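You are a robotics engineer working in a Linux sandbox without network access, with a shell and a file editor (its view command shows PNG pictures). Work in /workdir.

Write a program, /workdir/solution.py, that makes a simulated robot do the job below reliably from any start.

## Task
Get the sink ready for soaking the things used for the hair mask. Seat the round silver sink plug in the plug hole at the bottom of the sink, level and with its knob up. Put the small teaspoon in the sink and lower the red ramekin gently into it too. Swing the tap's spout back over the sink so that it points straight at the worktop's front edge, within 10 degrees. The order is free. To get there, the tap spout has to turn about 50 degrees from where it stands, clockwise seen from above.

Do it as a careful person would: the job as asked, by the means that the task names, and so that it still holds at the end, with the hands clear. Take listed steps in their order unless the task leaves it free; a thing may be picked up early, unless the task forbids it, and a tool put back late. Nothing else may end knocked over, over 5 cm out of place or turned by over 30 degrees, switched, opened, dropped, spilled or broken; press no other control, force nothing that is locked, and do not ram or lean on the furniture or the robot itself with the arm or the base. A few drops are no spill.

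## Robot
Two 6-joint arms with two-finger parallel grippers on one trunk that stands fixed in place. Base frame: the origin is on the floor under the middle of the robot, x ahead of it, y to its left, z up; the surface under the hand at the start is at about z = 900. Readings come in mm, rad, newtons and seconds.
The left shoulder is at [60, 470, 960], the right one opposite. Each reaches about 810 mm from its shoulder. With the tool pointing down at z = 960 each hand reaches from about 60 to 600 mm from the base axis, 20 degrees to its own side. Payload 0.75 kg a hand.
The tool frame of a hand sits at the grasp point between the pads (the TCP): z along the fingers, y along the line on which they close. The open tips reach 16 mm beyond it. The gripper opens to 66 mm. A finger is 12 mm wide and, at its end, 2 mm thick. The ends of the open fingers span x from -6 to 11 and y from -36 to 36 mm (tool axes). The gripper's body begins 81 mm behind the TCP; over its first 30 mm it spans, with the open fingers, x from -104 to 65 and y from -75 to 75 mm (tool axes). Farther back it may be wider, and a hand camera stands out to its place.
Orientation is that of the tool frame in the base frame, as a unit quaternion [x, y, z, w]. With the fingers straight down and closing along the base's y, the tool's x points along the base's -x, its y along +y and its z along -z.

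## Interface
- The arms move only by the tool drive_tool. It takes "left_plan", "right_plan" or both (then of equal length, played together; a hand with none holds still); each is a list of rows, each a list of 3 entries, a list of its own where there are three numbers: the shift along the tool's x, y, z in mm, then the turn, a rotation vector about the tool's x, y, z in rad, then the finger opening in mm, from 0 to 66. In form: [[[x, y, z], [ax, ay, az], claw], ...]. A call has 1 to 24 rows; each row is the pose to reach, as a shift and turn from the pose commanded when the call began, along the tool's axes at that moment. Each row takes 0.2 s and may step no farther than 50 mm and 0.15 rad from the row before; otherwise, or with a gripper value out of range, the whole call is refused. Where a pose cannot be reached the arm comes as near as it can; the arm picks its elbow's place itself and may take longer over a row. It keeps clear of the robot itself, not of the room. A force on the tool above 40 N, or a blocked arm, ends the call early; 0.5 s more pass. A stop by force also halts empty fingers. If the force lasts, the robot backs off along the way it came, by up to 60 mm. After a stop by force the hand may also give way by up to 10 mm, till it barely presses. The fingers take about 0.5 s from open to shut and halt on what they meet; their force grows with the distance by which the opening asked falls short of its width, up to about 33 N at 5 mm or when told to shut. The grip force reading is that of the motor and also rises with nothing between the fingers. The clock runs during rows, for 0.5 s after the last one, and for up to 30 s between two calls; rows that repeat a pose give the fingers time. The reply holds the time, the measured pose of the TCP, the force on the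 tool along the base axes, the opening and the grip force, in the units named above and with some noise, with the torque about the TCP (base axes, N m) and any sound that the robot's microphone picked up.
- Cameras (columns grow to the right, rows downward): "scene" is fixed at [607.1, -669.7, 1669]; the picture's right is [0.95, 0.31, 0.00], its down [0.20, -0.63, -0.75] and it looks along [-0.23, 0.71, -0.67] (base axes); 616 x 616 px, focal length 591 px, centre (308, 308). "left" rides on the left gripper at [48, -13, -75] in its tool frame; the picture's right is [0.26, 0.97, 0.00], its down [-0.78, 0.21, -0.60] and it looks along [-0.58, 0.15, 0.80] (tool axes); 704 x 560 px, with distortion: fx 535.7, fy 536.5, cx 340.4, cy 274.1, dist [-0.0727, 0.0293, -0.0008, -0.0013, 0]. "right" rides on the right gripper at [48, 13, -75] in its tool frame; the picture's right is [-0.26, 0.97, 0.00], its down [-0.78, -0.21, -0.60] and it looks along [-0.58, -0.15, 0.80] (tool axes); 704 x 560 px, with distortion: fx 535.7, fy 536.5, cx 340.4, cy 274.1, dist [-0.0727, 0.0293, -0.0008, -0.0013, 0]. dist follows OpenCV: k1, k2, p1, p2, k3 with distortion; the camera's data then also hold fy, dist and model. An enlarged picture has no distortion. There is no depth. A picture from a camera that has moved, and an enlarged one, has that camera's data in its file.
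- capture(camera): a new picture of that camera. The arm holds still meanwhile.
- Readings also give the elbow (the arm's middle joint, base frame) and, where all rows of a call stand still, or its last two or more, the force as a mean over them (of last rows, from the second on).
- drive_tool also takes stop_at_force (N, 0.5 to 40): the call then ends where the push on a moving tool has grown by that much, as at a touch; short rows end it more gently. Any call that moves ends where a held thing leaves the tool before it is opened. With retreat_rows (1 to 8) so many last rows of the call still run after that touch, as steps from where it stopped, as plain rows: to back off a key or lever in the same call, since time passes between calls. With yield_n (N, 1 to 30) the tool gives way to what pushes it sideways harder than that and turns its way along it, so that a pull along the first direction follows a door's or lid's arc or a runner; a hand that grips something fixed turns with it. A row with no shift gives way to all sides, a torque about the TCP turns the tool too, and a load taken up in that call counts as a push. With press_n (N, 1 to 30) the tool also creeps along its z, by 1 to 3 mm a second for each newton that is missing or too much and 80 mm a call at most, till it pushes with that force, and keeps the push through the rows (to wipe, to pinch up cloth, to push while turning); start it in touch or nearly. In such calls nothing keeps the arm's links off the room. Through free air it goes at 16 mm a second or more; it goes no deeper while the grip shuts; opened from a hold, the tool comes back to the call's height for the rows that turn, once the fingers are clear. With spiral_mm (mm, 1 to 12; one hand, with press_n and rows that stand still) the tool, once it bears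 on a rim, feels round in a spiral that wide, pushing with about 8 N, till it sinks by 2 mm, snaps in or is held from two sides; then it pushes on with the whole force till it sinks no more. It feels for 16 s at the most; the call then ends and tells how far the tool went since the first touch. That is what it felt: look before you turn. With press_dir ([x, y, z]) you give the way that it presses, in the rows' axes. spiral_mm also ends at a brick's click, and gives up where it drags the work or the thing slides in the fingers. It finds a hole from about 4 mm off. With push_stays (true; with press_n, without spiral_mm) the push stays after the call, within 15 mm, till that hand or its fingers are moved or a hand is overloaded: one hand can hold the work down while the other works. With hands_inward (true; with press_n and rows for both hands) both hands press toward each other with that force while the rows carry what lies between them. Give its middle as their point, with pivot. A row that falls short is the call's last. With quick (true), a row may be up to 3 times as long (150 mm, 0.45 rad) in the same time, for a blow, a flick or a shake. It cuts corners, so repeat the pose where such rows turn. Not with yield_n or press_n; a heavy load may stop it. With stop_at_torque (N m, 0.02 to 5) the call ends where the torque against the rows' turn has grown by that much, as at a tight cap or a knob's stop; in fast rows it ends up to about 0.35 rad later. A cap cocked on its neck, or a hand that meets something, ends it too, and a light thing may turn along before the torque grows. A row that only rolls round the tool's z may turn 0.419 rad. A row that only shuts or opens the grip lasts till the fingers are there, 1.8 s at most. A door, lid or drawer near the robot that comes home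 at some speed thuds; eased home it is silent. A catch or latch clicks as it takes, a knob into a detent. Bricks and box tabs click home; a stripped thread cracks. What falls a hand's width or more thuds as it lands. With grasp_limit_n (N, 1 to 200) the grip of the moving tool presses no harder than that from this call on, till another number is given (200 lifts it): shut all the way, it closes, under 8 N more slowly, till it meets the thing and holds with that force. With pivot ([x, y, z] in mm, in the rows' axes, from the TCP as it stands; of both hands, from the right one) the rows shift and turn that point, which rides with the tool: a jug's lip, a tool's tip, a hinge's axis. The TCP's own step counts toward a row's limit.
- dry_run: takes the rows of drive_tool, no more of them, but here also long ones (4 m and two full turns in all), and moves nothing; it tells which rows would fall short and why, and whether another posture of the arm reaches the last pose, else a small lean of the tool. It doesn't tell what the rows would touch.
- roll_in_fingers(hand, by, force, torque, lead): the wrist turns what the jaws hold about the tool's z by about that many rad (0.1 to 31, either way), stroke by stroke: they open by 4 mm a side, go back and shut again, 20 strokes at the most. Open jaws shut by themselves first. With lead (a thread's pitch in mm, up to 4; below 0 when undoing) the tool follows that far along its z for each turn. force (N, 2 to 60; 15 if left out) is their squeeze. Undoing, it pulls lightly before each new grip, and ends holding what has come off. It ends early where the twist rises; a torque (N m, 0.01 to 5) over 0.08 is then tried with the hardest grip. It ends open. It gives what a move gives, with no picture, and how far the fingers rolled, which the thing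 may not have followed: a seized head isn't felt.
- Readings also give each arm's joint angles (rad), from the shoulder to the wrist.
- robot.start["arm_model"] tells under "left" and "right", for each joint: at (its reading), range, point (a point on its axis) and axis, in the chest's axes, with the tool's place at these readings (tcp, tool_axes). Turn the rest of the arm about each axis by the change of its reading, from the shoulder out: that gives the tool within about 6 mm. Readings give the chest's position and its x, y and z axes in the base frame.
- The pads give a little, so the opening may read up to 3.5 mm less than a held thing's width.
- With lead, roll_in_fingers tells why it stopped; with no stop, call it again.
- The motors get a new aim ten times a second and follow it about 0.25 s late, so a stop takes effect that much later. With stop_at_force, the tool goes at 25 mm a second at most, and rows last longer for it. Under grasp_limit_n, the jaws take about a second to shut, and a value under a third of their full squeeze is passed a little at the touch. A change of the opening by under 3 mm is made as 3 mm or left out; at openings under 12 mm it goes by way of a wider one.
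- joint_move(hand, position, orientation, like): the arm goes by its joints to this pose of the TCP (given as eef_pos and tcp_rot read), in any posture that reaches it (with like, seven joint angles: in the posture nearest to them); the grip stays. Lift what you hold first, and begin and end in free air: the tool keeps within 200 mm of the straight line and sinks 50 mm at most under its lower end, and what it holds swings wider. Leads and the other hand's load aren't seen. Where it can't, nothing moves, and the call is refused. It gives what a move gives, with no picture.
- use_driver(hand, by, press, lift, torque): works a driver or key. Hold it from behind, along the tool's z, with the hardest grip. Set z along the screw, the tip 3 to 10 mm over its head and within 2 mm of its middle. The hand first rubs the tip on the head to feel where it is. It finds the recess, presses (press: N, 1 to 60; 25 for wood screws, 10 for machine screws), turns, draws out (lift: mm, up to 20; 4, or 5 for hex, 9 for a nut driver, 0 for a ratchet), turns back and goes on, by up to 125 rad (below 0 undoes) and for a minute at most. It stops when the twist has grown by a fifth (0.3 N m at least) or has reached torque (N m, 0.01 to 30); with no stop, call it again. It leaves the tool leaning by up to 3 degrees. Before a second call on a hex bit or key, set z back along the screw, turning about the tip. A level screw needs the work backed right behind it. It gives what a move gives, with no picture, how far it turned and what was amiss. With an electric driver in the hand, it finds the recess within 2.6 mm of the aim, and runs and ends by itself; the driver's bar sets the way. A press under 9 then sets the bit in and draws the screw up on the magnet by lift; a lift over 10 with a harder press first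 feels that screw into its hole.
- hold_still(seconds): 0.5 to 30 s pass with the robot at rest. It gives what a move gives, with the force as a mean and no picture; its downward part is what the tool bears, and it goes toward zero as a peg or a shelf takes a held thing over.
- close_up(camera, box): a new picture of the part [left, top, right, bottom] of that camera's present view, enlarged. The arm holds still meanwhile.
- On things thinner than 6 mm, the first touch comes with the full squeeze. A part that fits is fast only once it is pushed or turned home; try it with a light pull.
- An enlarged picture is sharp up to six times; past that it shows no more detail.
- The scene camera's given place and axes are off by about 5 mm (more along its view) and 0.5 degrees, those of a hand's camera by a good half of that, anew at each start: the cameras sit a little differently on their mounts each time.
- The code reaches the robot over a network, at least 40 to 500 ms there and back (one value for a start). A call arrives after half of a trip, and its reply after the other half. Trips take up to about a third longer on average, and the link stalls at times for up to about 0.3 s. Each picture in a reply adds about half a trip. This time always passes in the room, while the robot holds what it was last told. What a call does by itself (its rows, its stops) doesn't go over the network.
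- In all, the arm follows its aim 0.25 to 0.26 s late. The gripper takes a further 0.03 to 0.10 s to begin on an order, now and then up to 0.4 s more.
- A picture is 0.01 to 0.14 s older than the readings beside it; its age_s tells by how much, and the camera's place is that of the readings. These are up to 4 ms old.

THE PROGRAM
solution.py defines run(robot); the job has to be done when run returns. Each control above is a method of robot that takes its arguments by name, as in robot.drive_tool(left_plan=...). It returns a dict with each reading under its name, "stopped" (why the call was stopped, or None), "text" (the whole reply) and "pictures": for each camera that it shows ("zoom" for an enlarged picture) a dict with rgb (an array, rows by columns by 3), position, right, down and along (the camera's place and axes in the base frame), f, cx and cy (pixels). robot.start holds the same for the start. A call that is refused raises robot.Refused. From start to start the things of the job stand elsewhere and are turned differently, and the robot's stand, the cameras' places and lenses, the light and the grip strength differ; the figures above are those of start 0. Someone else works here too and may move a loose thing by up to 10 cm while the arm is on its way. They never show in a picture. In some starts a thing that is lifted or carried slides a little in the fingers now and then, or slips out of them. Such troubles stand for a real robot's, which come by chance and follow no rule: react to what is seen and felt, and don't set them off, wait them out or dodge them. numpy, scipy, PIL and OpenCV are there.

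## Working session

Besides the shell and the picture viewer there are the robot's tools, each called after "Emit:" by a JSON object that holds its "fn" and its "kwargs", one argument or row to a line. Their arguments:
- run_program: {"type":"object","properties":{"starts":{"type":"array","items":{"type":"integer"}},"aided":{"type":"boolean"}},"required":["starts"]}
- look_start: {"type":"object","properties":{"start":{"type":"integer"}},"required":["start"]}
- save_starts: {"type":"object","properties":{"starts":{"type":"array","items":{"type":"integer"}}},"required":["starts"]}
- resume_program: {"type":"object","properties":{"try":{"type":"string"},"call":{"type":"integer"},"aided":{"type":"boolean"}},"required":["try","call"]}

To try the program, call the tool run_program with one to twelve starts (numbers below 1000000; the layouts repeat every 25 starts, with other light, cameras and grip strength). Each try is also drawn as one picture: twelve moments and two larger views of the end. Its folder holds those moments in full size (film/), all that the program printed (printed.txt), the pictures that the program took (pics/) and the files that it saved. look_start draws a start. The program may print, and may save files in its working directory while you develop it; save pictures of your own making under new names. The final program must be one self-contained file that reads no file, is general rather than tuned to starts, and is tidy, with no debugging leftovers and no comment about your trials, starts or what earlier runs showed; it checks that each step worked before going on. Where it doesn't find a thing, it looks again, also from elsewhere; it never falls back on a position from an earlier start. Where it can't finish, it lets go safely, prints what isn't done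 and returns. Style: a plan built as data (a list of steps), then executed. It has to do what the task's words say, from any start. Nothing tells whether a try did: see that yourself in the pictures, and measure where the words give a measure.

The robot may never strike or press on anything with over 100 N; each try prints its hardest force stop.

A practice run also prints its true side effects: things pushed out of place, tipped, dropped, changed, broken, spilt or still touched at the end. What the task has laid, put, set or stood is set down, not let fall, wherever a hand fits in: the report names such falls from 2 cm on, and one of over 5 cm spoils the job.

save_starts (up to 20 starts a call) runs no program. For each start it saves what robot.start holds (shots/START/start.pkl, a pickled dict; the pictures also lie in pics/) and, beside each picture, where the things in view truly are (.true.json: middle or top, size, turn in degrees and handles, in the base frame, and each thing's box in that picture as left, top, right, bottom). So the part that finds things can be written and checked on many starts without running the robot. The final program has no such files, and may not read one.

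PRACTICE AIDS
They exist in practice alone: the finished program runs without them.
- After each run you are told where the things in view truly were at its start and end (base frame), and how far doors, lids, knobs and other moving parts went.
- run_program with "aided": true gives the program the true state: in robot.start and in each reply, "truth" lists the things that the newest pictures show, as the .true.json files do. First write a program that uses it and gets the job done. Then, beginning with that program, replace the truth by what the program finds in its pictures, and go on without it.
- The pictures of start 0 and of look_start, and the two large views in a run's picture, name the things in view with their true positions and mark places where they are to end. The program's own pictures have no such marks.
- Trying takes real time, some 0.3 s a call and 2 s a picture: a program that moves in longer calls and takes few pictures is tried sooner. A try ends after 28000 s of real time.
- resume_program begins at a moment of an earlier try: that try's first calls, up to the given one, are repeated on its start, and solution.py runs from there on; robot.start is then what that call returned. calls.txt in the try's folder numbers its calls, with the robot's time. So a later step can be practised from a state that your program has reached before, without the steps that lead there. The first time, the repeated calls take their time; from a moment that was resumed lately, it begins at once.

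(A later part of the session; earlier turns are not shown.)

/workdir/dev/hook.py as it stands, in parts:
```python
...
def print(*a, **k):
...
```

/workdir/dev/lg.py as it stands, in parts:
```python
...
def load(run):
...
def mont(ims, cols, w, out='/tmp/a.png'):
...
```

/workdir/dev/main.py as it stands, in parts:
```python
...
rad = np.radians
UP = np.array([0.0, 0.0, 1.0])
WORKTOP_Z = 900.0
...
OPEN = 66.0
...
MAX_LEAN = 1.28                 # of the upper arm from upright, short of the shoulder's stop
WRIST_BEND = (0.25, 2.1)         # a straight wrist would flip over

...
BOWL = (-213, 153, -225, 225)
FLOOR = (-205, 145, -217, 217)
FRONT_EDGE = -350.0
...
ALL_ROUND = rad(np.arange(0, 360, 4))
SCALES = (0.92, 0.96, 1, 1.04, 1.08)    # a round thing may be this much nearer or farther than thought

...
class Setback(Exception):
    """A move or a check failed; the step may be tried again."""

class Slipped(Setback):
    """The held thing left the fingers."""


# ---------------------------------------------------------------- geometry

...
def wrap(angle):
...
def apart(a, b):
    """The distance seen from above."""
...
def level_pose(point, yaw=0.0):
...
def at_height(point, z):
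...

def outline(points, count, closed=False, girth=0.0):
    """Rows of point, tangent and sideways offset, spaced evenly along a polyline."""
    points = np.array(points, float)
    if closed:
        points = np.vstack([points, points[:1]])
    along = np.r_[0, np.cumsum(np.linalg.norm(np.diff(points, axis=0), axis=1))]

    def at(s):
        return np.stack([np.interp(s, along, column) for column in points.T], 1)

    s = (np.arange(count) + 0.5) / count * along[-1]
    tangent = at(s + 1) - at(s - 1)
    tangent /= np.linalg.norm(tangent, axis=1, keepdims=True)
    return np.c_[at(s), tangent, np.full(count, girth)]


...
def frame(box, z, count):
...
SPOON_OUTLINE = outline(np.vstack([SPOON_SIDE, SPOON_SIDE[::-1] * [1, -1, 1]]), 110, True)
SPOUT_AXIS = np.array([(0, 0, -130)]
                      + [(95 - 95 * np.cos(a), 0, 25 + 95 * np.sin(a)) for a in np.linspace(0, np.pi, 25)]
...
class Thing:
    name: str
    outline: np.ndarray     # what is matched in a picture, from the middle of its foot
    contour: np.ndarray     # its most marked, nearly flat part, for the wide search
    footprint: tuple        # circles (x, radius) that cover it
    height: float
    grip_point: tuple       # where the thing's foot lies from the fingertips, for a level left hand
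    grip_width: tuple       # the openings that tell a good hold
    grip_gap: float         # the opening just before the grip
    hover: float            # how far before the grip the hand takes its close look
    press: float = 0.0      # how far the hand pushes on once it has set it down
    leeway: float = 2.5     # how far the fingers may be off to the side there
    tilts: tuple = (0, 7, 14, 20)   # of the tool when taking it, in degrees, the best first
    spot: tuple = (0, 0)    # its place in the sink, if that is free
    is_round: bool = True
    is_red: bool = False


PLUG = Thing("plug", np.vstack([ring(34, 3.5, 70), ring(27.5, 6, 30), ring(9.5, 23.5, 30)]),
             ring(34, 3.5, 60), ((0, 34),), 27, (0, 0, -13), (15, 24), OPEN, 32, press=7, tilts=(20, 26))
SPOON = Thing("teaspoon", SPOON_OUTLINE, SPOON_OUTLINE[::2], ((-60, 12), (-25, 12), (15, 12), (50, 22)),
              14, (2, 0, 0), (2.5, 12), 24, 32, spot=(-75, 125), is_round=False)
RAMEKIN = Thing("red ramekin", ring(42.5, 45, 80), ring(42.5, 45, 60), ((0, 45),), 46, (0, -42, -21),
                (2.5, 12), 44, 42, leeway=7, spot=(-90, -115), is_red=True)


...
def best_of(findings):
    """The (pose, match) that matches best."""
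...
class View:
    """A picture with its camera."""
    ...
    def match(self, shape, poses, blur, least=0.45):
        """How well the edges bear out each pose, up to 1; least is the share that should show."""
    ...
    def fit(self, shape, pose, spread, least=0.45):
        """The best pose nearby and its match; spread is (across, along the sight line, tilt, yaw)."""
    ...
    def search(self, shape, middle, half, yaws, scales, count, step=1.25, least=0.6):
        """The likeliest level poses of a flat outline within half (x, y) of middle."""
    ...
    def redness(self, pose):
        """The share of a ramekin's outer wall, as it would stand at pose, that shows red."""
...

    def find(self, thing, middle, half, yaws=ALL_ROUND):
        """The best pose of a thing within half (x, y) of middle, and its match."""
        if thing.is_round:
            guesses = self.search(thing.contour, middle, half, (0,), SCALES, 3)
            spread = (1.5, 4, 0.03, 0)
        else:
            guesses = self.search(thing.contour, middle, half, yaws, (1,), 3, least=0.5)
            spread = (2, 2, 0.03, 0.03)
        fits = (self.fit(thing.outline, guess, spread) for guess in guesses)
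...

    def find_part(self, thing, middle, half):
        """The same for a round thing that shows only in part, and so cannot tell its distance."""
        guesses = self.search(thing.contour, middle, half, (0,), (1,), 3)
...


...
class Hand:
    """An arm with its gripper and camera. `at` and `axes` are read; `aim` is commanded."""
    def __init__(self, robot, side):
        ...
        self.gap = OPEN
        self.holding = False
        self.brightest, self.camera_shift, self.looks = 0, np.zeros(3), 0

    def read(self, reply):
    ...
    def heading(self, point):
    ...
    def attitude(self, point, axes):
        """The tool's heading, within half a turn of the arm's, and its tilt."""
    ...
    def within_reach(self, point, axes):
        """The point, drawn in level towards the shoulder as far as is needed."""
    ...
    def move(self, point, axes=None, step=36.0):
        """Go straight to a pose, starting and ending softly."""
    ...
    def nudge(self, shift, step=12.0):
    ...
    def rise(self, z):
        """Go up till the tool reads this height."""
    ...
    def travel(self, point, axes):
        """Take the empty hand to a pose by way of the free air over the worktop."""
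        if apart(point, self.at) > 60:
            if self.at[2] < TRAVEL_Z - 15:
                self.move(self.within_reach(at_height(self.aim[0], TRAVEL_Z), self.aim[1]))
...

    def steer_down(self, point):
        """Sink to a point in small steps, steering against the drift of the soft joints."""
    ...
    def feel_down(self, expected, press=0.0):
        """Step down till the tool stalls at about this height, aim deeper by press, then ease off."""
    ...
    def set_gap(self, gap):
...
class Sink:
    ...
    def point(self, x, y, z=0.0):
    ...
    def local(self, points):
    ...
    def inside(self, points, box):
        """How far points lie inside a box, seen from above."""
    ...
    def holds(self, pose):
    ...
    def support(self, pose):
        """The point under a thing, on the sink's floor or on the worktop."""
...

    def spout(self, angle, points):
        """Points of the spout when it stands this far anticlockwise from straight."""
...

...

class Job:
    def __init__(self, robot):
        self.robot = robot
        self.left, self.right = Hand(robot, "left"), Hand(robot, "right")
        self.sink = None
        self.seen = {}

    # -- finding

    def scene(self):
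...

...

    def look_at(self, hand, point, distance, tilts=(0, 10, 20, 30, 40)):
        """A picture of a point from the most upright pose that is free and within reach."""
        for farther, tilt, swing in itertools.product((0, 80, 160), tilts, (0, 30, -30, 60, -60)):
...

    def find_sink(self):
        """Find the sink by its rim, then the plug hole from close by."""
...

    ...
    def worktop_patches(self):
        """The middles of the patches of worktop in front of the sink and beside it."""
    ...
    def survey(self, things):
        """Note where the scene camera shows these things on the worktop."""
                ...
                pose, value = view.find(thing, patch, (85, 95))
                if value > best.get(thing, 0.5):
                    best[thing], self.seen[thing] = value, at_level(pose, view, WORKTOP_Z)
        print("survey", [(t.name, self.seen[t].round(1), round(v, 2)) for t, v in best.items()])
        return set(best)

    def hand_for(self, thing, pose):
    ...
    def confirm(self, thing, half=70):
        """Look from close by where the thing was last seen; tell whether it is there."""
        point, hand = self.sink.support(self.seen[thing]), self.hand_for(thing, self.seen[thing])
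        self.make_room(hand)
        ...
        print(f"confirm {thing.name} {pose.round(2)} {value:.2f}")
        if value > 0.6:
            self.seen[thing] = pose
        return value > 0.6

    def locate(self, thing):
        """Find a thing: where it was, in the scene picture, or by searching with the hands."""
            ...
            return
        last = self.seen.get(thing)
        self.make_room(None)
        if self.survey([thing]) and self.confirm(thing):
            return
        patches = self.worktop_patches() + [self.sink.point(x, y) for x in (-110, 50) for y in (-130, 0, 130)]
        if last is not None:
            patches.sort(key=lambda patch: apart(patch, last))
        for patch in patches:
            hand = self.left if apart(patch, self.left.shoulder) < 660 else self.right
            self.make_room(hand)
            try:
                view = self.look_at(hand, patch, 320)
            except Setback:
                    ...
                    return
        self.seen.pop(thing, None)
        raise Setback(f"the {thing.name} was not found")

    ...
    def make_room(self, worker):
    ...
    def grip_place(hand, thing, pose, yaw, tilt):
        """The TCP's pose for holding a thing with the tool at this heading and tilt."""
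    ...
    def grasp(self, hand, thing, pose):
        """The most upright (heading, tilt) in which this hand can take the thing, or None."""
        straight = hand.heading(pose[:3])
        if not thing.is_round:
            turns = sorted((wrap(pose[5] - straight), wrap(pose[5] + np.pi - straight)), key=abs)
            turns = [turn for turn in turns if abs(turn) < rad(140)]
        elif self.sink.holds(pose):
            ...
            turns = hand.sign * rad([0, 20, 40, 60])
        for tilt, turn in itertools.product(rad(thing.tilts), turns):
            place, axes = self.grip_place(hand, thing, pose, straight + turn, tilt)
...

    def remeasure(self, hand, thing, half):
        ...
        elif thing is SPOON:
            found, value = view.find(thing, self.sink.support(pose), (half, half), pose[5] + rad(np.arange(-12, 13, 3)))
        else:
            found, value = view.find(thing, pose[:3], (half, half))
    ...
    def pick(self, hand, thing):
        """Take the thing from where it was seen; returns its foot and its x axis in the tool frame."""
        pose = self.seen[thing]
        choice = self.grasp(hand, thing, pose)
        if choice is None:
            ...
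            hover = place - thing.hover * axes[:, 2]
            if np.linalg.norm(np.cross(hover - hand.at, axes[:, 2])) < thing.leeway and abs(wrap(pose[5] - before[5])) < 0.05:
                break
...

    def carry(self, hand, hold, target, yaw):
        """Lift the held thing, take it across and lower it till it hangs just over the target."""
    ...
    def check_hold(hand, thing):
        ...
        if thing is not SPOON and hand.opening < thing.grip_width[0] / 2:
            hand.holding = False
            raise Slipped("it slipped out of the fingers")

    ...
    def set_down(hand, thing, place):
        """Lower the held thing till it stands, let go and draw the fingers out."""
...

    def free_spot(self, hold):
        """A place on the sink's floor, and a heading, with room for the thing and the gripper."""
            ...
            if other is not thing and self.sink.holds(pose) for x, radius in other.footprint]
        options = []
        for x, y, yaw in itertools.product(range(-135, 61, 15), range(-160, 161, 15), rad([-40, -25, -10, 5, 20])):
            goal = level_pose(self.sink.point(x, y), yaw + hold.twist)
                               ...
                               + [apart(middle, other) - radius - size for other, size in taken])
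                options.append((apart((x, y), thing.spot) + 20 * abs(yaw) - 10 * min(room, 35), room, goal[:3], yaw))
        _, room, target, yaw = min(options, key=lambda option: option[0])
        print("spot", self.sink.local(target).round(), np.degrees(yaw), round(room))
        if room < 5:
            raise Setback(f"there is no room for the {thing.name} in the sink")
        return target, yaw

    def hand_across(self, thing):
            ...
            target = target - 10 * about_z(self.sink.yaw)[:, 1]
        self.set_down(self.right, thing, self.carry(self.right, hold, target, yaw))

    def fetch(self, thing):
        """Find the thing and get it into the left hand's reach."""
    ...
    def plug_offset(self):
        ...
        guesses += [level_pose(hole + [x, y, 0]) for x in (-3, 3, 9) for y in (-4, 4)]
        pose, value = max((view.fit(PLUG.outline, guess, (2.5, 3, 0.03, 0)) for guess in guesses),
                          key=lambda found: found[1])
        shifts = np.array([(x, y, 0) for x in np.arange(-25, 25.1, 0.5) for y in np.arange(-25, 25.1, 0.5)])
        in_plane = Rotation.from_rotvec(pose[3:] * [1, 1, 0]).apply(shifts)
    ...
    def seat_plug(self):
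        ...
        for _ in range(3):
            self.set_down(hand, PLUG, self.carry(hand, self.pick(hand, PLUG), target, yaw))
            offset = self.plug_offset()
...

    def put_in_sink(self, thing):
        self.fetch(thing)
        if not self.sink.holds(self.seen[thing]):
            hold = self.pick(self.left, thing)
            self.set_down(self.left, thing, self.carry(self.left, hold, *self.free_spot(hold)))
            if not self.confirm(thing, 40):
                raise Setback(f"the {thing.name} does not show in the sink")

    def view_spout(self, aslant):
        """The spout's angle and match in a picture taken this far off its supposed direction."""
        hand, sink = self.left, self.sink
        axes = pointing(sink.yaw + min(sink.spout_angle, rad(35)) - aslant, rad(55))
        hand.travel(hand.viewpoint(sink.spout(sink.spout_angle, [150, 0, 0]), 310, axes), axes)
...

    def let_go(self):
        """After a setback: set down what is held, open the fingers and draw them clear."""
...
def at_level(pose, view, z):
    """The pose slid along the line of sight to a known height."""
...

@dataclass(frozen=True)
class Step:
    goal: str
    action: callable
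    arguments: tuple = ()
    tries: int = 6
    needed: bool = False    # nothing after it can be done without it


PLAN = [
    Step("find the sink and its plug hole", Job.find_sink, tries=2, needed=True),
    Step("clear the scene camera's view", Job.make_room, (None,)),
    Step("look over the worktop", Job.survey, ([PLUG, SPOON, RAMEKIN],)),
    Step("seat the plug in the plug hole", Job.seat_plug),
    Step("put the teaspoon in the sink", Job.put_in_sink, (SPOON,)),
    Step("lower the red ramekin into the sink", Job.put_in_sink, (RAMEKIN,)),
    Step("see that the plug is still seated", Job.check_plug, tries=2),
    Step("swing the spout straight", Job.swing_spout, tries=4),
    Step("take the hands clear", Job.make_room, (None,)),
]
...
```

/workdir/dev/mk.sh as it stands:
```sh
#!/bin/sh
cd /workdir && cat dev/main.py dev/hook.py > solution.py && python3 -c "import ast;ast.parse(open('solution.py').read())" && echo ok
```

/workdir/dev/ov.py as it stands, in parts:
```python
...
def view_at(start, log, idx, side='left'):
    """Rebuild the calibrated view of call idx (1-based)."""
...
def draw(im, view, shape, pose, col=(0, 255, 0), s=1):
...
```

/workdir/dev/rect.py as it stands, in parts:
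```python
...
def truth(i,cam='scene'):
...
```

```bash
cd /workdir; grep -n "teaspoon" runs/017_start11/out.txt runs/018_start17/out.txt | cut -c1-220; cat /tmp/n2.py; python3 - <<'E'
import sys; sys.path.insert(0,'/workdir/dev')
from ov import *
ims=[]
for d,idx,pose in (('017_start11',291,None),('018_start17',71,None),('018_start13',151,None),('018_start13',133,None)):
    import re
    start,log=load(d)
    line=[l for l in open(glob.glob(f'/workdir/runs/{d}')[0]+'/out.txt') if l.startswith(f'[{idx}] confirm')][0]
    pose=np.array(re.search(r'teaspoon \[(.*)\]',line)[1].split(),float)
    v,h=view_at(start,log,idx,log[idx-1][1]['camera'])
    ims.append(draw(v.rgb.copy(),v,SPOON_OUTLINE,pose))
mont(ims,2,600)
E
```

```text
runs/017_start11/out.txt:7:[20] survey [('teaspoon', array([281.2, 396.2, 900. ,   0. ,   0. ,   1.4]), 0.76), ('plug', array([264.6, 236.6, 900. ,   0. ,   0. ,  -0. ]), 0.74), ('red ramekin', array([293.5, -45. , 900. 
runs/017_start11/out.txt:63:[291] confirm teaspoon [281.18 326.4  897.79   0.01   0.03   4.53] 0.85
runs/017_start11/out.txt:65:[294] near teaspoon [285.03 313.8  898.29   0.04  -0.01   4.71] 0.31
runs/017_start11/out.txt:66:[294] Setback while trying to put the teaspoon in the sink: the teaspoon is not where it was
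runs/017_start11/out.txt:67:[298] confirm teaspoon [283.24 289.25 899.73  -0.     0.02   1.48] 0.83
runs/017_start11/out.txt:69:[301] near teaspoon [280.84 294.22 897.55   0.     0.01   1.5 ] 0.87
runs/017_start11/out.txt:70:[303] near teaspoon [281.58 292.64 898.6   -0.05   0.02   1.49] 0.93
runs/017_start11/out.txt:74:[341] confirm teaspoon [498.98 381.02 730.64   0.01   0.06   3.2 ] 0.70
runs/017_start11/out.txt:75:[341] Done: put the teaspoon in the sink
runs/018_start17/out.txt:7:[20] survey [('teaspoon', array([283.8, 330.3, 900. ,   0. ,   0. ,   4.9]), 0.8), ('plug', array([253.9,  49. , 900. ,   0. ,   0. ,  -0. ]), 0.73), ('red ramekin', array([366.8, -86.7, 900. ,
runs/018_start17/out.txt:19:[64] confirm teaspoon [294.37 322.02 901.13  -0.02   0.03   4.97] 0.83
runs/018_start17/out.txt:21:[67] near teaspoon [321.17 311.77 899.58  -0.     0.     4.78] 0.34
runs/018_start17/out.txt:22:[67] Setback while trying to put the teaspoon in the sink: the teaspoon is not where it was
runs/018_start17/out.txt:23:[71] confirm teaspoon [290.13 245.32 903.68   0.03   0.01   5.07] 0.83
runs/018_start17/out.txt:25:[74] near teaspoon [275.48 237.19 900.46  -0.03   0.02   4.97] 0.71
runs/018_start17/out.txt:26:[76] near teaspoon [273.8  238.3  900.92  -0.04   0.05   4.96] 0.76
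runs/018_start17/out.txt:27:[78] near teaspoon [274.15 238.3  901.    -0.03   0.04   4.97] 0.73
runs/018_start17/out.txt:32:[122] confirm teaspoon [492.   330.04 730.42  -0.01  -0.01   0.08] 0.72
runs/018_start17/out.txt:33:[122] Done: put the teaspoon in the sink
import sys,re; sys.path.insert(0,'/workdir/dev')
from ov import *
run=sys.argv[1]; idx=[int(a) for a in sys.argv[2:]]
start,log=load(run); txt=open(f'/workdir/runs/{run}/out.txt').read()
ims=[]
for i in idx:
    m=re.search(rf'\[{i}\] (?:near|confirm) (.*?) \[(.*?)\]',txt)
    th={t.name:t for t in (PLUG,SPOON,RAMEKIN)}[m[1]]
    v,h=view_at(start,log,i,log[i-1][1]['camera']); im=v.rgb.copy()
    draw(im,v,th.outline,[float(x) for x in m[2].split()])
    cv2.putText(im,str(i),(5,30),0,1,(255,255,0),2); ims.append(im)
mont(ims,3,640)
```

View /tmp/a.png

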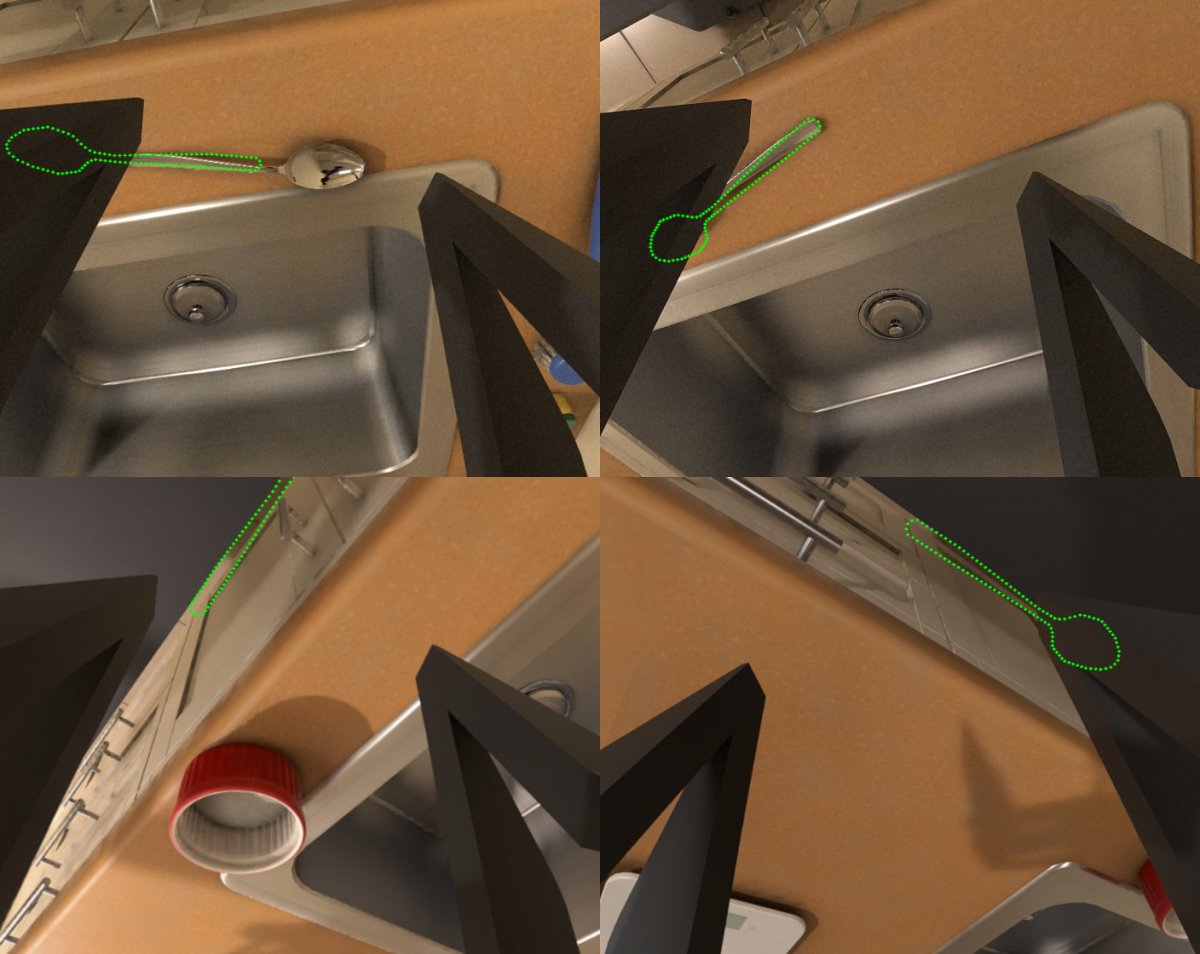

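```bash
cd /workdir; cat > /tmp/p2.py <<'E'
import sys; sys.path.insert(0,'/workdir/dev')
from ov import *
import re
O=SPOON_OUTLINE; E=O[np.abs(O[:,4])>0.45]
C=np.vstack([O[::3],E])
for d in sorted(glob.glob('/workdir/runs/01[78]_*')):
    start,log=load(d)
    txt=open(d+'/out.txt').read()
    hole=np.array(re.findall(r'hole \[(.*)\]',txt)[2].split(),float)[:3]
    sink=Sink(hole,0.0)
    class J: pass
    j=J(); j.sink=sink
    patches=Job.worktop_patches(j)
    zs=[r for n,k,r in log[:22] if n=='close_up']
    out=[]
    for patch,r in zip(patches,zs):
        v=View(r['pictures']['zoom'])
        for g in v.search(C,patch,(85,95),ALL_ROUND,(1,),3,least=0.5):
            pose,val=v.fit(O,g,(2,2,0.03,0.03))
            out.append((val,v.match(E,pose[None],2)[0],pose))
    out.sort(key=lambda o:-o[0])
    b=out[0]; rest=[o for o in out if apart(o[2],b[2])>70]
    print(d[-11:],len(zs),f'{b[0]:.2f} {b[1]:.2f}',sink.local(b[2][:3]).round(),'| other',[(round(o[0],2),round(float(o[1]),2)) for o in rest[:3]],'max ends',round(float(max(o[1] for o in rest)),2),flush=True)
E
python3 /tmp/p2.py; python3 - <<'E'
import sys; sys.path.insert(0,'/workdir/dev')
from rect import *
t=truth(0); print(str(t)[:1500])
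E
```

```text
{'plug': {'name': 'plug', 'centre': [268.0, 77.0, 913.0], 'size': [68.0, 68.0, 27.0], 'yaw': 179.0, 'tilt': 0, 'foot_top_z': [900.0, 927.0], 'handles': [[268.0, 77.0, 922.0]], 'box': [238, 307, 274, 332]}, 'kitchen sink plug hole': {'name': 'kitchen sink plug hole', 'top': [575.0, 278.0, 730.0], 'size': [24.0, 24.0], 'yaw': -90.0}, 'teaspoon': {'name': 'teaspoon', 'centre': [290.0, 211.0, 907.0], 'size': [140.0, 29.0, 14.0], 'yaw': 68.0, 'tilt': 0, 'foot_top_z': [900.0, 914.0], 'handles': [[283.0, 193.0, 907.0]], 'box': [266, 259, 313, 297]}, 'sink bowl': {'name': 'sink bowl', 'centre': [547.0, 278.0, 742.0], 'size': [468.0, 381.0, 316.0], 'yaw': -90.0, 'tilt': 0, 'foot_top_z': [584.0, 900.0], 'box': [303, 213, 517, 382]}, 'ramekin': {'name': 'ramekin', 'centre': [368.0, -95.0, 923.0], 'size': [90.0, 88.0, 46.0], 'yaw': 171.0, 'tilt': 0, 'foot_top_z': [900.0, 946.0], 'box': [246, 361, 301, 420]}, 'tap spout': {'name': 'tap spout', 'centre': [730.0, 218.0, 1172.0], 'handles': [[658.0, 132.0, 1136.0]], 'moves': 'turns', 'axis': [0.0, 0.0, 1.0], 'pivot': [780.0, 278.0, 992.0], 'now': 50.0, 'shut_open': [0.0, 60.0], 'box': [482, 145, 590, 276]}, 'dish brush': {'name': 'dish brush', 'centre': [420.0, 625.0, 920.0], 'size': [250.0, 50.0, 39.0], 'yaw': 2.0, 'tilt': 0, 'foot_top_z': [900.0, 939.0], 'handles': [[355.0, 622.0, 913.0]], 'box': [343, 178, 443, 199]}, 'silicone spatula': {'name': 'silicone spatula', 'centre': [518.0, -590.0, 906.0], 'size': [266.0, 54.0, 13.0], 'yaw': -87Traceback (most recent call last):
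  File "/tmp/p2.py", line 9, in <module>
    hole=np.array(re.findall(r'hole \[(.*)\]',txt)[2].split(),float)[:3]
         ~~~~~~~~^^^^^^^^^^^^^^^^^^^^^^^^^^^^^^^^^^^^^^^^^^^^^^^^^^^
ValueError: could not convert string to float: ']'
```

```bash
cd /workdir; sed -i "s/r'hole \\\\\[(\.\*)\\\\\]'/r'hole \\\\[([-0-9. ]+)\\\\] 0'/" /tmp/p2.py; grep findall /tmp/p2.py; python3 /tmp/p2.py; python3 - <<'E'
import sys; sys.path.insert(0,'/workdir/dev')
from rect import *
for i in range(25):
    t=truth(i); h=np.array(t['kitchen sink plug hole']['top'])
    print(i,h[:2],*[(k,(np.array(t[k]['centre'])-h)[:2].tolist()) for k in ('plug','teaspoon','ramekin') if k in t])
E
```

```text
    hole=np.array(re.findall(r'hole \[([-0-9. ]+)\] 0',txt)[2].split(),float)[:3]
017_start10 7 0.84 0.80 [-293.   73.  167.] | other [(0.73, 0.09), (0.66, 0.31), (0.64, 0.19)] max ends 0.49
017_start11 7 0.76 0.38 [-296.  110.  171.] | other [(0.56, 0.14), (0.5, 0.08), (0.46, 0.3)] max ends 0.57
017_start12 7 0.83 0.69 [-293.  127.  177.] | other [(0.65, 0.03), (0.62, 0.12), (0.57, 0.08)] max ends 0.45
017_start14 7 0.73 0.59 [-282.   62.  174.] | other [(0.62, 0.1), (0.58, 0.11), (0.54, 0.2)] max ends 0.45
017_start15 7 0.84 0.74 [-300.  -80.  178.] | other [(0.62, 0.21), (0.57, 0.24), (0.55, -0.07)] max ends 0.51
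017_start16 7 0.68 0.24 [-282.   12.  169.] | other [(0.51, 0.19), (0.5, 0.24), (0.49, 0.38)] max ends 0.66
/017_start8 7 0.81 0.74 [-273.   17.  165.] | other [(0.64, 0.29), (0.61, 0.05), (0.61, 0.25)] max ends 0.71
/017_start9 7 0.81 0.55 [-318.  -32.  169.] | other [(0.57, 0.24), (0.57, 0.22), (0.48, 0.25)] max ends 0.56
018_start13 7 0.85 0.77 [-297.  181.  167.] | other [(0.56, 0.23), (0.56, 0.29), (0.55, 0.07)] max ends 0.48
018_start17 7 0.80 0.73 [-294.  107.  166.] | other [(0.67, 0.24), (0.64, 0.11), (0.57, 0.12)] max ends 0.55
018_start19 7 0.81 0.59 [-330.    5.  171.] | other [(0.65, 0.22), (0.63, 0.2), (0.47, 0.19)] max ends 0.61
018_start20 7 0.85 0.76 [-315.   14.  170.] | other [(0.67, 0.31), (0.53, 0.16), (0.48, 0.25)] max ends 0.51
018_start21 7 0.88 0.63 [-283.  149.  172.] | other [(0.69, 0.31), (0.61, 0.29), (0.61, 0.04)] max ends 0.46
018_start22 7 0.81 0.61 [-295.  114.  171.] | other [(0.59, 0.22), (0.58, 0.15), (0.58, 0.1)] max ends 0.5
018_start23 7 0.82 0.66 [-301.   85.  176.] | other [(0.7, 0.12), (0.64, 0.09), (0.62, 0.31)] max ends 0.57
018_start24 7 0.85 0.82 [-308.   45.  172.] | other [(0.55, 0.13), (0.55, 0.17), (0.55, 0.16)] max ends 0.57
018_start36 7 0.76 0.39 [-297.  105.  169.] | other [(0.6, 0.07), (0.52, 0.25), (0.51, 0.35)] max ends 0.63
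018_start39 7 0.76 0.64 [-277.   49.  176.] | other [(0.69, 0.31), (0.61, 0.15), (0.54, 0.35)] max ends 0.52
0 [575. 278.] ('plug', [-307.0, -201.0]) ('teaspoon', [-285.0, -67.0]) ('ramekin', [-207.0, -373.0])
1 [575. 278.] ('plug', [-304.0, -131.0]) ('teaspoon', [-289.0, 165.0]) ('ramekin', [-270.0, -374.0])
2 [575. 278.] ('plug', [-297.0, -121.0]) ('teaspoon', [-305.0, -1.0]) ('ramekin', [-233.0, -400.0])
3 [625. 328.] ('plug', [-311.0, -186.0]) ('teaspoon', [-298.0, -25.0]) ('ramekin', [-215.0, -347.0])
4 [575. 228.] ('plug', [-304.0, -57.0]) ('teaspoon', [-310.0, 182.0]) ('ramekin', [-303.0, -226.0])
5 [575. 278.] ('plug', [-300.0, -154.0]) ('teaspoon', [-298.0, -15.0]) ('ramekin', [-233.0, -424.0])
6 [575. 278.] ('plug', [-317.0, -134.0]) ('teaspoon', [-299.0, 54.0]) ('ramekin', [-220.0, -335.0])
7 [575. 278.] ('plug', [-294.0, -147.0]) ('teaspoon', [-299.0, 8.0]) ('ramekin', [-293.0, -363.0])
8 [625. 328.] ('plug', [-301.0, -124.0]) ('teaspoon', [-282.0, -1.0]) ('ramekin', [-232.0, -356.0])
9 [575. 328.] ('plug', [-310.0, -210.0]) ('teaspoon', [-310.0, -35.0]) ('ramekin', [-253.0, -405.0])
10 [575. 278.] ('plug', [-307.0, -226.0]) ('teaspoon', [-284.0, 69.0]) ('ramekin', [-216.0, -347.0])
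11 [575. 278.] ('plug', [-297.0, -46.0]) ('teaspoon', [-279.0, 115.0]) ('ramekin', [-269.0, -327.0])
12 [575. 328.] ('plug', [-303.0, -155.0]) ('teaspoon', [-294.0, 127.0]) ('ramekin', [-269.0, -358.0])
13 [575. 228.] ('plug', [-307.0, -33.0]) ('teaspoon', [-295.0, 177.0]) ('ramekin', [-301.0, -156.0])
14 [575. 328.] ('plug', [-290.0, -103.0]) ('teaspoon', [-279.0, 59.0]) ('ramekin', [-299.0, -324.0])
15 [575. 278.] ('plug', [-292.0, -212.0]) ('teaspoon', [-300.0, -57.0]) ('ramekin', [-290.0, -337.0])
16 [575. 278.] ('plug', [-299.0, -134.0]) ('teaspoon', [-304.0, 10.0]) ('ramekin', [-256.0, -354.0])
17 [575. 228.] ('plug', [-317.0, -189.0]) ('teaspoon', [-287.0, 90.0]) ('ramekin', [-204.0, -325.0])
18 [575. 328.] ('plug', [-281.0, -123.0]) ('teaspoon', [-292.0, 85.0]) ('ramekin', [-288.0, -319.0])
19 [575. 228.] ('plug', [-289.0, -178.0]) ('teaspoon', [-326.0, 3.0]) ('ramekin', [-226.0, -386.0])
20 [575. 278.] ('plug', [-295.0, -214.0]) ('teaspoon', [-300.0, 14.0]) ('ramekin', [-219.0, -389.0])
21 [575. 278.] ('plug', [-303.0, -107.0]) ('teaspoon', [-300.0, 134.0]) ('ramekin', [-292.0, -309.0])
22 [575. 278.] ('plug', [-298.0, -22.0]) ('teaspoon', [-297.0, 114.0]) ('ramekin', [-225.0, -335.0])
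23 [575. 278.] ('plug', [-308.0, -161.0]) ('teaspoon', [-306.0, 70.0]) ('ramekin', [-284.0, -354.0])
24 [575. 278.] ('plug', [-310.0, -153.0]) ('teaspoon', [-309.0, 43.0]) ('ramekin', [-258.0, -402.0])
```

```bash
cd /workdir; cp dev/main.py dev/main_v18.py; cat > /tmp/ed.py <<'E'
import re
s=open('/workdir/dev/main.py').read()
def rep(a,b,n=1):
    global s
    assert s.count(a)==n,(s.count(a),a)
    s=s.replace(a,b)
def between(a,b,new):
    global s
    i=s.index(a); j=s.index(b,i)
    s=s[:i]+new+s[j:]

# debug prints go to the dev hook
s=re.sub(r'\n *print\((f?"(sink|hole|survey|confirm|scan|near|grasp|gripped|steered|set down|spot|seat plug|spout|spout grip|swing)[ "]).*\)(?=\n)','',s)
rep('WRIST_BEND = (0.25, 2.1)         #','WRIST_BEND = (0.25, 2.1)        #')
rep('''class Slipped(Setback):
    """The held thing left the fingers."""


''','')
rep('''def outline(points, count''','''def slid_to_height(pose, eye, z):
    """The pose slid along the line of sight to a known height."""
    return level_pose(eye + (pose[:3] - eye) * (z - eye[2]) / (pose[2] - eye[2]), pose[5])


def outline(points, count''')
rep('''SPOUT_AXIS = np''','''SPOON_ENDS = SPOON_OUTLINE[np.abs(SPOON_OUTLINE[:, 4]) > 0.45]     # what no straight edge mimics
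SPOUT_AXIS = np''')
rep('''SPOON = Thing("teaspoon", SPOON_OUTLINE, SPOON_OUTLINE[::2], ((-60, 12), (-25, 12), (15, 12), (50, 22)),
              14, (2, 0, 0), (2.5, 12), 24, 32, spot=(-75, 125), is_round=False)''',
'''SPOON = Thing("teaspoon", SPOON_OUTLINE, np.vstack([SPOON_OUTLINE[::3], SPOON_ENDS]),
              ((-60, 12), (-25, 12), (15, 12), (50, 22)),
              14, (2, 0, 0), (2.5, 12), 24, 32, spot=(-75, 125), is_round=False)''')
rep('''leeway=7, spot=(-90, -115), is_red=True)
''','''leeway=7, spot=(-90, -115))
''')
rep('''    is_red: bool = False
''','')
between('    def find(self, thing, middle, half, yaws','    def find_part(','''    def likeness(self, thing, pose):
        """How far the picture shows what tells this thing from others of its outline, up to 1."""
        if thing is RAMEKIN:
            return float(self.redness(pose) >= 0.1)
        if thing is SPOON:
            return min(1.0, 0.5 + float(self.match(SPOON_ENDS, pose[None], 2)[0]))
        return 1.0

    def fits(self, thing, middle, half, yaws=ALL_ROUND):
        """The likeliest poses of a thing's outline within half (x, y) of middle, with their matches."""
        if thing.is_round:
            guesses = self.search(thing.contour, middle, half, (0,), SCALES, 3)
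            spread = (1.5, 4, 0.03, 0)
        else:
            guesses = self.search(thing.contour, middle, half, yaws, (1,), 3, least=0.5)
            spread = (2, 2, 0.03, 0.03)
        return [self.fit(thing.outline, guess, spread) for guess in guesses]

    def find(self, thing, middle, half):
        """The best pose of a thing within half (x, y) of middle, and its match."""
        return best_of((pose, value * self.likeness(thing, pose))
                       for pose, value in self.fits(thing, middle, half))

''')
rep('''                    self.holding = False
                    raise Slipped("it slipped out of the fingers")
                self.move''','''                    self.holding = False
                    raise Setback("it slipped out of the fingers")
                self.move''')
rep('''            hand.holding = False
            raise Slipped("it slipped''','''            hand.holding = False
            raise Setback("it slipped''')
rep('''    def spout(self, angle, points):''','''    def beneath(self, point):
        """Where a thing lands that is let go at this point."""
        return at_height(point, self.hole[2] if self.inside(point, BOWL) > 0 else WORKTOP_Z)

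    def behind_edge(self, pose):
        return self.local(pose[:3])[0] > FRONT_EDGE + 5

    def spout(self, angle, points):''')
rep('''class Job:
    def __init__(self, robot):
        self.robot = robot
        self.left, self.right = Hand(robot, "left"), Hand(robot, "right")
        self.sink = None
        self.seen = {}
''','''@dataclass(frozen=True)
class Hold:
    """A thing in a hand: the tool's heading and tilt at the grip, and the thing's turn from that heading."""
    hand: Hand
    thing: Thing
    yaw: float
    tilt: float
    twist: float


class Job:
    def __init__(self, robot):
        self.robot = robot
        self.left, self.right = Hand(robot, "left"), Hand(robot, "right")
        self.sink = None
        self.seen = {}          # each thing's last known pose
        self.hold = None        # what is on its way
        self.strays = set()     # what left the fingers before it was set down in its place
''')
rep('''    def find_sink(self):''','''    def look_for(self, hand, thing, point, distance, half):
        """Note the thing's pose if a hand's picture shows it within half of a point; gives the match."""
        self.make_room(hand)
        behind_wall = self.sink.holds(point) and self.sink.local(point)[0] < FLOOR[0] + 100
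        view = self.look_at(hand, point + thing.height / 2 * UP, distance, STEEP if behind_wall else UPRIGHT)
        pose, value = view.find(thing, point, (half, half))
        return pose, value * self.sink.behind_edge(pose)

    def find_sink(self):''')
rep('''Note the thing's pose if a hand's picture shows it within half of a point; gives the match.''','''The thing's best pose within half of a point, and its match, in a picture from this hand.''')
rep('''def look_at(self, hand, point, distance, tilts=(0, 10, 20, 30, 40)):
        """A picture of a point from the most upright pose that is free and within reach."""''',
'''def look_at(self, hand, point, distance, tilts=UPRIGHT):
        """A picture of a point, with the first of these tilts that is free and within reach."""''')
rep('''SCALES = (''','''UPRIGHT = (0, 10, 20, 30, 40)   # the tool's tilts for a look, in degrees, the best first
STEEP = (-25, -12, 0, 10)       # the same for looking down past the sink's front wall
SCALES = (''')
rep('''                if value > best.get(thing, 0.5):
                    best[thing], self.seen[thing] = value, at_level(pose, view, WORKTOP_Z)
''','''                pose = slid_to_height(pose, view.eye, WORKTOP_Z)
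                if value > best.get(thing, 0.45) and self.sink.behind_edge(pose):
                    best[thing], self.seen[thing] = value, pose
''')
between('''        point, hand = self.sink.support(self.seen[thing]), self.hand_for''','''        if value > 0.6:
            self.seen''','''        last = self.seen[thing]
        pose, value = self.look_for(self.hand_for(thing, last), thing, self.sink.support(last), 230, half)
''')
between('''        last = self.seen.get(thing)
        self.make_room(None)''','''        self.seen.pop(thing, None)''','''        last = self.seen.get(thing)
        floor = [self.sink.point(x, y) for x in (-110, 50) for y in (-130, 0, 130)]
        if last is not None and self.sink.holds(last):
            if self.scan(thing, floor, last):
                return
            floor = []
        self.make_room(None)
        if self.survey([thing]) and self.confirm(thing):
            return
        if self.scan(thing, self.worktop_patches() + floor, last):
            return
''')
rep('''    def locate(self, thing):''','''    def scan(self, thing, patches, last):
        """Search patch by patch with the hands, from the last known place outward."""
        for patch in sorted(patches, key=lambda patch: 0 if last is None else apart(patch, last)):
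            hand = self.left if apart(patch, self.left.shoulder) < 660 else self.right
            try:
                pose, value = self.look_for(hand, thing, patch, 320, 110)
            except Setback:
                continue
            if value > 0.45:
                self.seen[thing] = pose
                if self.confirm(thing):
                    return True
        return False

    def locate(self, thing):''')
rep('''        for tilt, turn in itertools.product(rad(thing.tilts), turns):''',
'''        tilts = thing.tilts + ((-10, -20) if self.sink.holds(pose) and thing is not PLUG else ())
        for tilt, turn in itertools.product(rad(tilts), turns):''')
rep('''            found, value = view.find(thing, self.sink.support(pose), (half, half), pose[5] + rad(np.arange(-12, 13, 3)))
''','''            yaws = pose[5] + rad(np.arange(-12, 13, 3))
            found, value = best_of(view.fits(thing, self.sink.support(pose), (half, half), yaws))
''')
rep('''"""Take the thing from where it was seen; returns its foot and its x axis in the tool frame."""''',
    '''"""Take the thing from where it was seen, lining the fingers up with it on the way."""''')
rep('''            if not thing.is_round:
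                yaw += wrap(pose[5] - before[5])
''','''            turned = 0.0 if thing.is_round else wrap(pose[5] - before[5])
            yaw += turned
''')
rep('''< thing.leeway and abs(wrap(pose[5] - before[5])) < 0.05:''','''< thing.leeway and abs(turned) < 0.05:''')
between('''        pose = self.seen[thing]
        return Hold(''','''    def carry(self''','''        self.hold = Hold(hand, thing, yaw, tilt, self.seen[thing][5] - yaw)
        return self.hold

    def carry_height(self, thing, start, end):
        """How high the thing's foot is carried to pass over what lies along the way."""
        level, way = self.sink.support(start)[2], np.linspace(start[:3], end, 20)
        span = max(abs(x) + radius for x, radius in thing.footprint)
        near = [other.height for other, pose in self.seen.items()
                if other is not thing and self.sink.holds(pose) == self.sink.holds(start)
                and min(apart(point, pose) for point in way) < span + 70]
        return level + max([16] + near) + 16

''')
between('''    def carry(self''','''    def free_spot(''','''    def carry(self, hold, target, yaw):
        """Lift the held thing, take it across, lower it till it stands at the target, and let go."""
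        hand, thing, start = hold.hand, hold.thing, self.seen[hold.thing]
        goal = level_pose(target, yaw + hold.twist)
        place, axes = self.grip_place(hand, thing, goal, yaw, hold.tilt)
        hand.rise(self.carry_height(thing, start, target) + place[2] - target[2])
        self.check_hold(hold)
        hand.move(hand.within_reach(at_height(place, hand.aim[0][2]), axes), axes, step=26)
        if not self.sink.holds(start):
            hand.move(place + 36 * UP, step=22)
        self.check_hold(hold)
        hand.steer_down(place + 12 * UP)
        hand.feel_down(place[2], thing.press)
        hand.set_gap(thing.grip_gap)
        self.seen[thing], self.hold = goal, None
        self.strays.discard(thing)
        hand.nudge(25 * UP, step=8)
        hand.nudge(-thing.hover * hand.axes[:, 2])
        hand.set_gap(OPEN)

    @staticmethod
    def check_hold(hold):
        """The teaspoon may turn on edge, and then is too thin for the opening to tell."""
        if hold.thing is not SPOON and hold.hand.opening < hold.thing.grip_width[0] / 2:
            hold.hand.holding = False
            raise Setback("it slipped out of the fingers")

''')
rep('''        options = []
        for x, y, yaw in itertools.product(range(-135, 61, 15), range(-160, 161, 15), rad([-40, -25, -10, 5, 20])):''',
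'''        yaws = [hold.yaw] if self.sink.holds(self.seen[thing]) else rad([-40, -25, -10, 5, 20])
        options = []
        for x, y, yaw in itertools.product(range(-135, 61, 15), range(-160, 161, 15), yaws):''')
rep('''                options.append((apart((x, y), thing.spot) + 20 * abs(yaw) - 10 * min(room, 35), room, goal[:3], yaw))
        _, room, target, yaw = min(options, key=lambda option: option[0])
        if room < 5:
            raise Setback(f"there is no room for the {thing.name} in the sink")
        return target, yaw
''','''                cost = apart((x, y), thing.spot) + 20 * abs(yaw) - 10 * min(room, 35)
                if room >= 5:
                    options.append((cost, goal[:3], yaw))
        if not options:
            raise Setback(f"there is no room for the {thing.name} in the sink")
        return min(options, key=lambda option: option[0])[1:]
''')
rep('self.set_down(self.right, thing, self.carry(self.right, hold, target, yaw))','self.carry(hold, target, yaw)')
rep('self.set_down(hand, PLUG, self.carry(hand, self.pick(hand, PLUG), target, yaw))','self.carry(self.pick(hand, PLUG), target, yaw)')
rep('''        pose, value = max((view.fit(PLUG.outline, guess, (2.5, 3, 0.03, 0)) for guess in guesses),
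                          key=lambda found: found[1])
''','''        pose, value = best_of(view.fit(PLUG.outline, guess, (2.5, 3, 0.03, 0)) for guess in guesses)
''')
between('''    def put_in_sink(''','''    def view_spout(''','''    def put_in_sink(self, thing):
        """Set the thing down in the sink; one that fell in is taken up again, if a hand can get at it."""
        self.fetch(thing)
        pose = self.seen[thing]
        if self.sink.holds(pose) and not (thing in self.strays and self.grasp(self.left, thing, pose)):
            return
        hold = self.pick(self.left, thing)
        self.carry(hold, *self.free_spot(hold))
        if not self.confirm(thing, 40):
            raise Setback(f"the {thing.name} does not show in the sink")

''')
between('''    def let_go(self):''','''@dataclass(frozen=True)
class Step''','''    # -- after a setback

    def give_up_hold(self):
        """Note where the thing that was on its way comes down, and set it down there if it is still held."""
        hold, self.hold = self.hold, None
        hand, thing = hold.hand, hold.thing
        yaw = hand.attitude(hand.at, hand.axes)[0]
        over_foot = self.grip_place(hand, thing, level_pose(np.zeros(3), yaw + hold.twist), yaw, hold.tilt)[0]
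        foot = self.sink.beneath(hand.at - over_foot)
        self.seen[thing] = level_pose(foot, yaw + hold.twist)
        self.strays.add(thing)
        if hand.holding:
            height = foot[2] + over_foot[2]
            hand.nudge(min(0, height + 36 - hand.at[2]) * UP)
            hand.feel_down(height)

    def let_go(self):
        """Set down what is held, open the fingers and draw them clear."""
        try:
            if self.hold:
                self.give_up_hold()
        except Setback as setback:
            print(f"Setback while setting down: {setback}")
        for hand in (self.left, self.right):
            if hand.gap < hand.opening + 15 < OPEN:
                hand.set_gap(min(OPEN, hand.opening + 20))
            if np.linalg.norm(hand.at - hand.home[0]) > 30:
                hand.move(hand.within_reach(hand.aim[0] - 50 * hand.axes[:, 2], hand.aim[1]), step=15)
                hand.set_gap(OPEN)


# ---------------------------------------------------------------- the plan

''')
rep('''            if hand.gap < hand.opening + 15 < OPEN:''','''            if hand.gap == 0:''')
rep('''        if apart(point, self.at) > 60:
''','''        turn = self.attitude(point, axes) - self.attitude(*self.aim)
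        if apart(point, self.at) > 60 or abs(turn[0]) > 0.6:
''')
open('/workdir/dev/main.py','w').write(s)
E
python3 /tmp/ed.py && cat >> dev/hook.py <<'E'

def _wrap(cls, name, fmt):
    f = getattr(cls, name)
    def g(*a, **k):
        r = f(*a, **k)
        try: print(fmt(r, *a, **k))
        except Exception as e: print('fmt', name, e)
        return r
    setattr(cls, name, g)
_wrap(Job, 'find_hole', lambda r, s: f'hole {s.sink.hole.round(2)} {r} yaw {s.sink.yaw:.3f}')
_wrap(Job, 'survey', lambda r, s, t: 'survey ' + str([(t.name, s.seen[t][[0, 1, 5]].round(1)) for t in r]))
_wrap(Job, 'look_for', lambda r, s, h, t, p, d, half: f"{'confirm' if d < 300 else 'scan'} {t.name} {r[0].round(2)} {r[1]:.2f}")
_wrap(Job, 'remeasure', lambda r, s, h, t, half: f'near {t.name} {r.round(2)}')
_wrap(Job, 'pick', lambda r, s, h, t: f'gripped {t.name} {h.side} {h.opening} turn {np.degrees(r.yaw - h.heading(h.at)):.0f} tilt {np.degrees(r.tilt):.0f}')
_wrap(Job, 'free_spot', lambda r, s, h: f'spot {s.sink.local(r[0]).round()} {np.degrees(r[1]):.0f}')
_wrap(Job, 'plug_offset', lambda r, s: f'seat plug {r} {s.seen[PLUG].round(2)}')
_wrap(Job, 'view_spout', lambda r, s, a: f'spout {np.degrees(r[0]):.1f} {r[1]:.2f}')
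_wrap(Hand, 'feel_down', lambda r, h, e, p=0: f'touch {h.at[2] - e:.1f} op {h.opening}')
E
cat > dev/sm.sh <<'E'
#!/bin/sh
for d in /workdir/runs/$1_*; do echo "== $d"; grep -h "Setback\|Not done\|Error\|fmt\|seat plug\|spout [0-9-]\|touch\|gripped\|cpu\|scan\|confirm" $d/out.txt | sed 's/Setback while trying to/SB/; s/\(seat plug \[[^]]*\]\).*/\1/; s/confirm \([a-z ]*\) \[.*\]/c \1/; s/red ramekin/ram/; s/teaspoon/sp/; s/gripped/g/; s/ turn/ y/; s/ tilt/ t/; s/touch/tch/; s/ left//' | cut -c1-130 | tr '\n' ';'; echo; done
E
grep -n "print" dev/main.py; awk 'length>115{print FILENAME": "FNR": "length}' dev/main.py; dev/mk.sh; python3 -m pyflakes dev/main.py
```

```text
146:    footprint: tuple        # circles (x, radius) that cover it
804:        span = max(abs(x) + radius for x, radius in thing.footprint)
842:            if other is not thing and self.sink.holds(pose) for x, radius in other.footprint]
850:                for along, radius in thing.footprint:
1011:            print(f"Setback while setting down: {setback}")
1050:            print(f"Setback while trying to {step.goal}: {setback}")
1054:            print(f"Setback while letting go: {setback}")
1062:            print(f"Done: {step.goal}")
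1069:        print(f"Not done: {step.goal}")
dev/main.py: 384: 116
dev/main.py: 633: 118
ok
python3.13: No module named pyflakes
```

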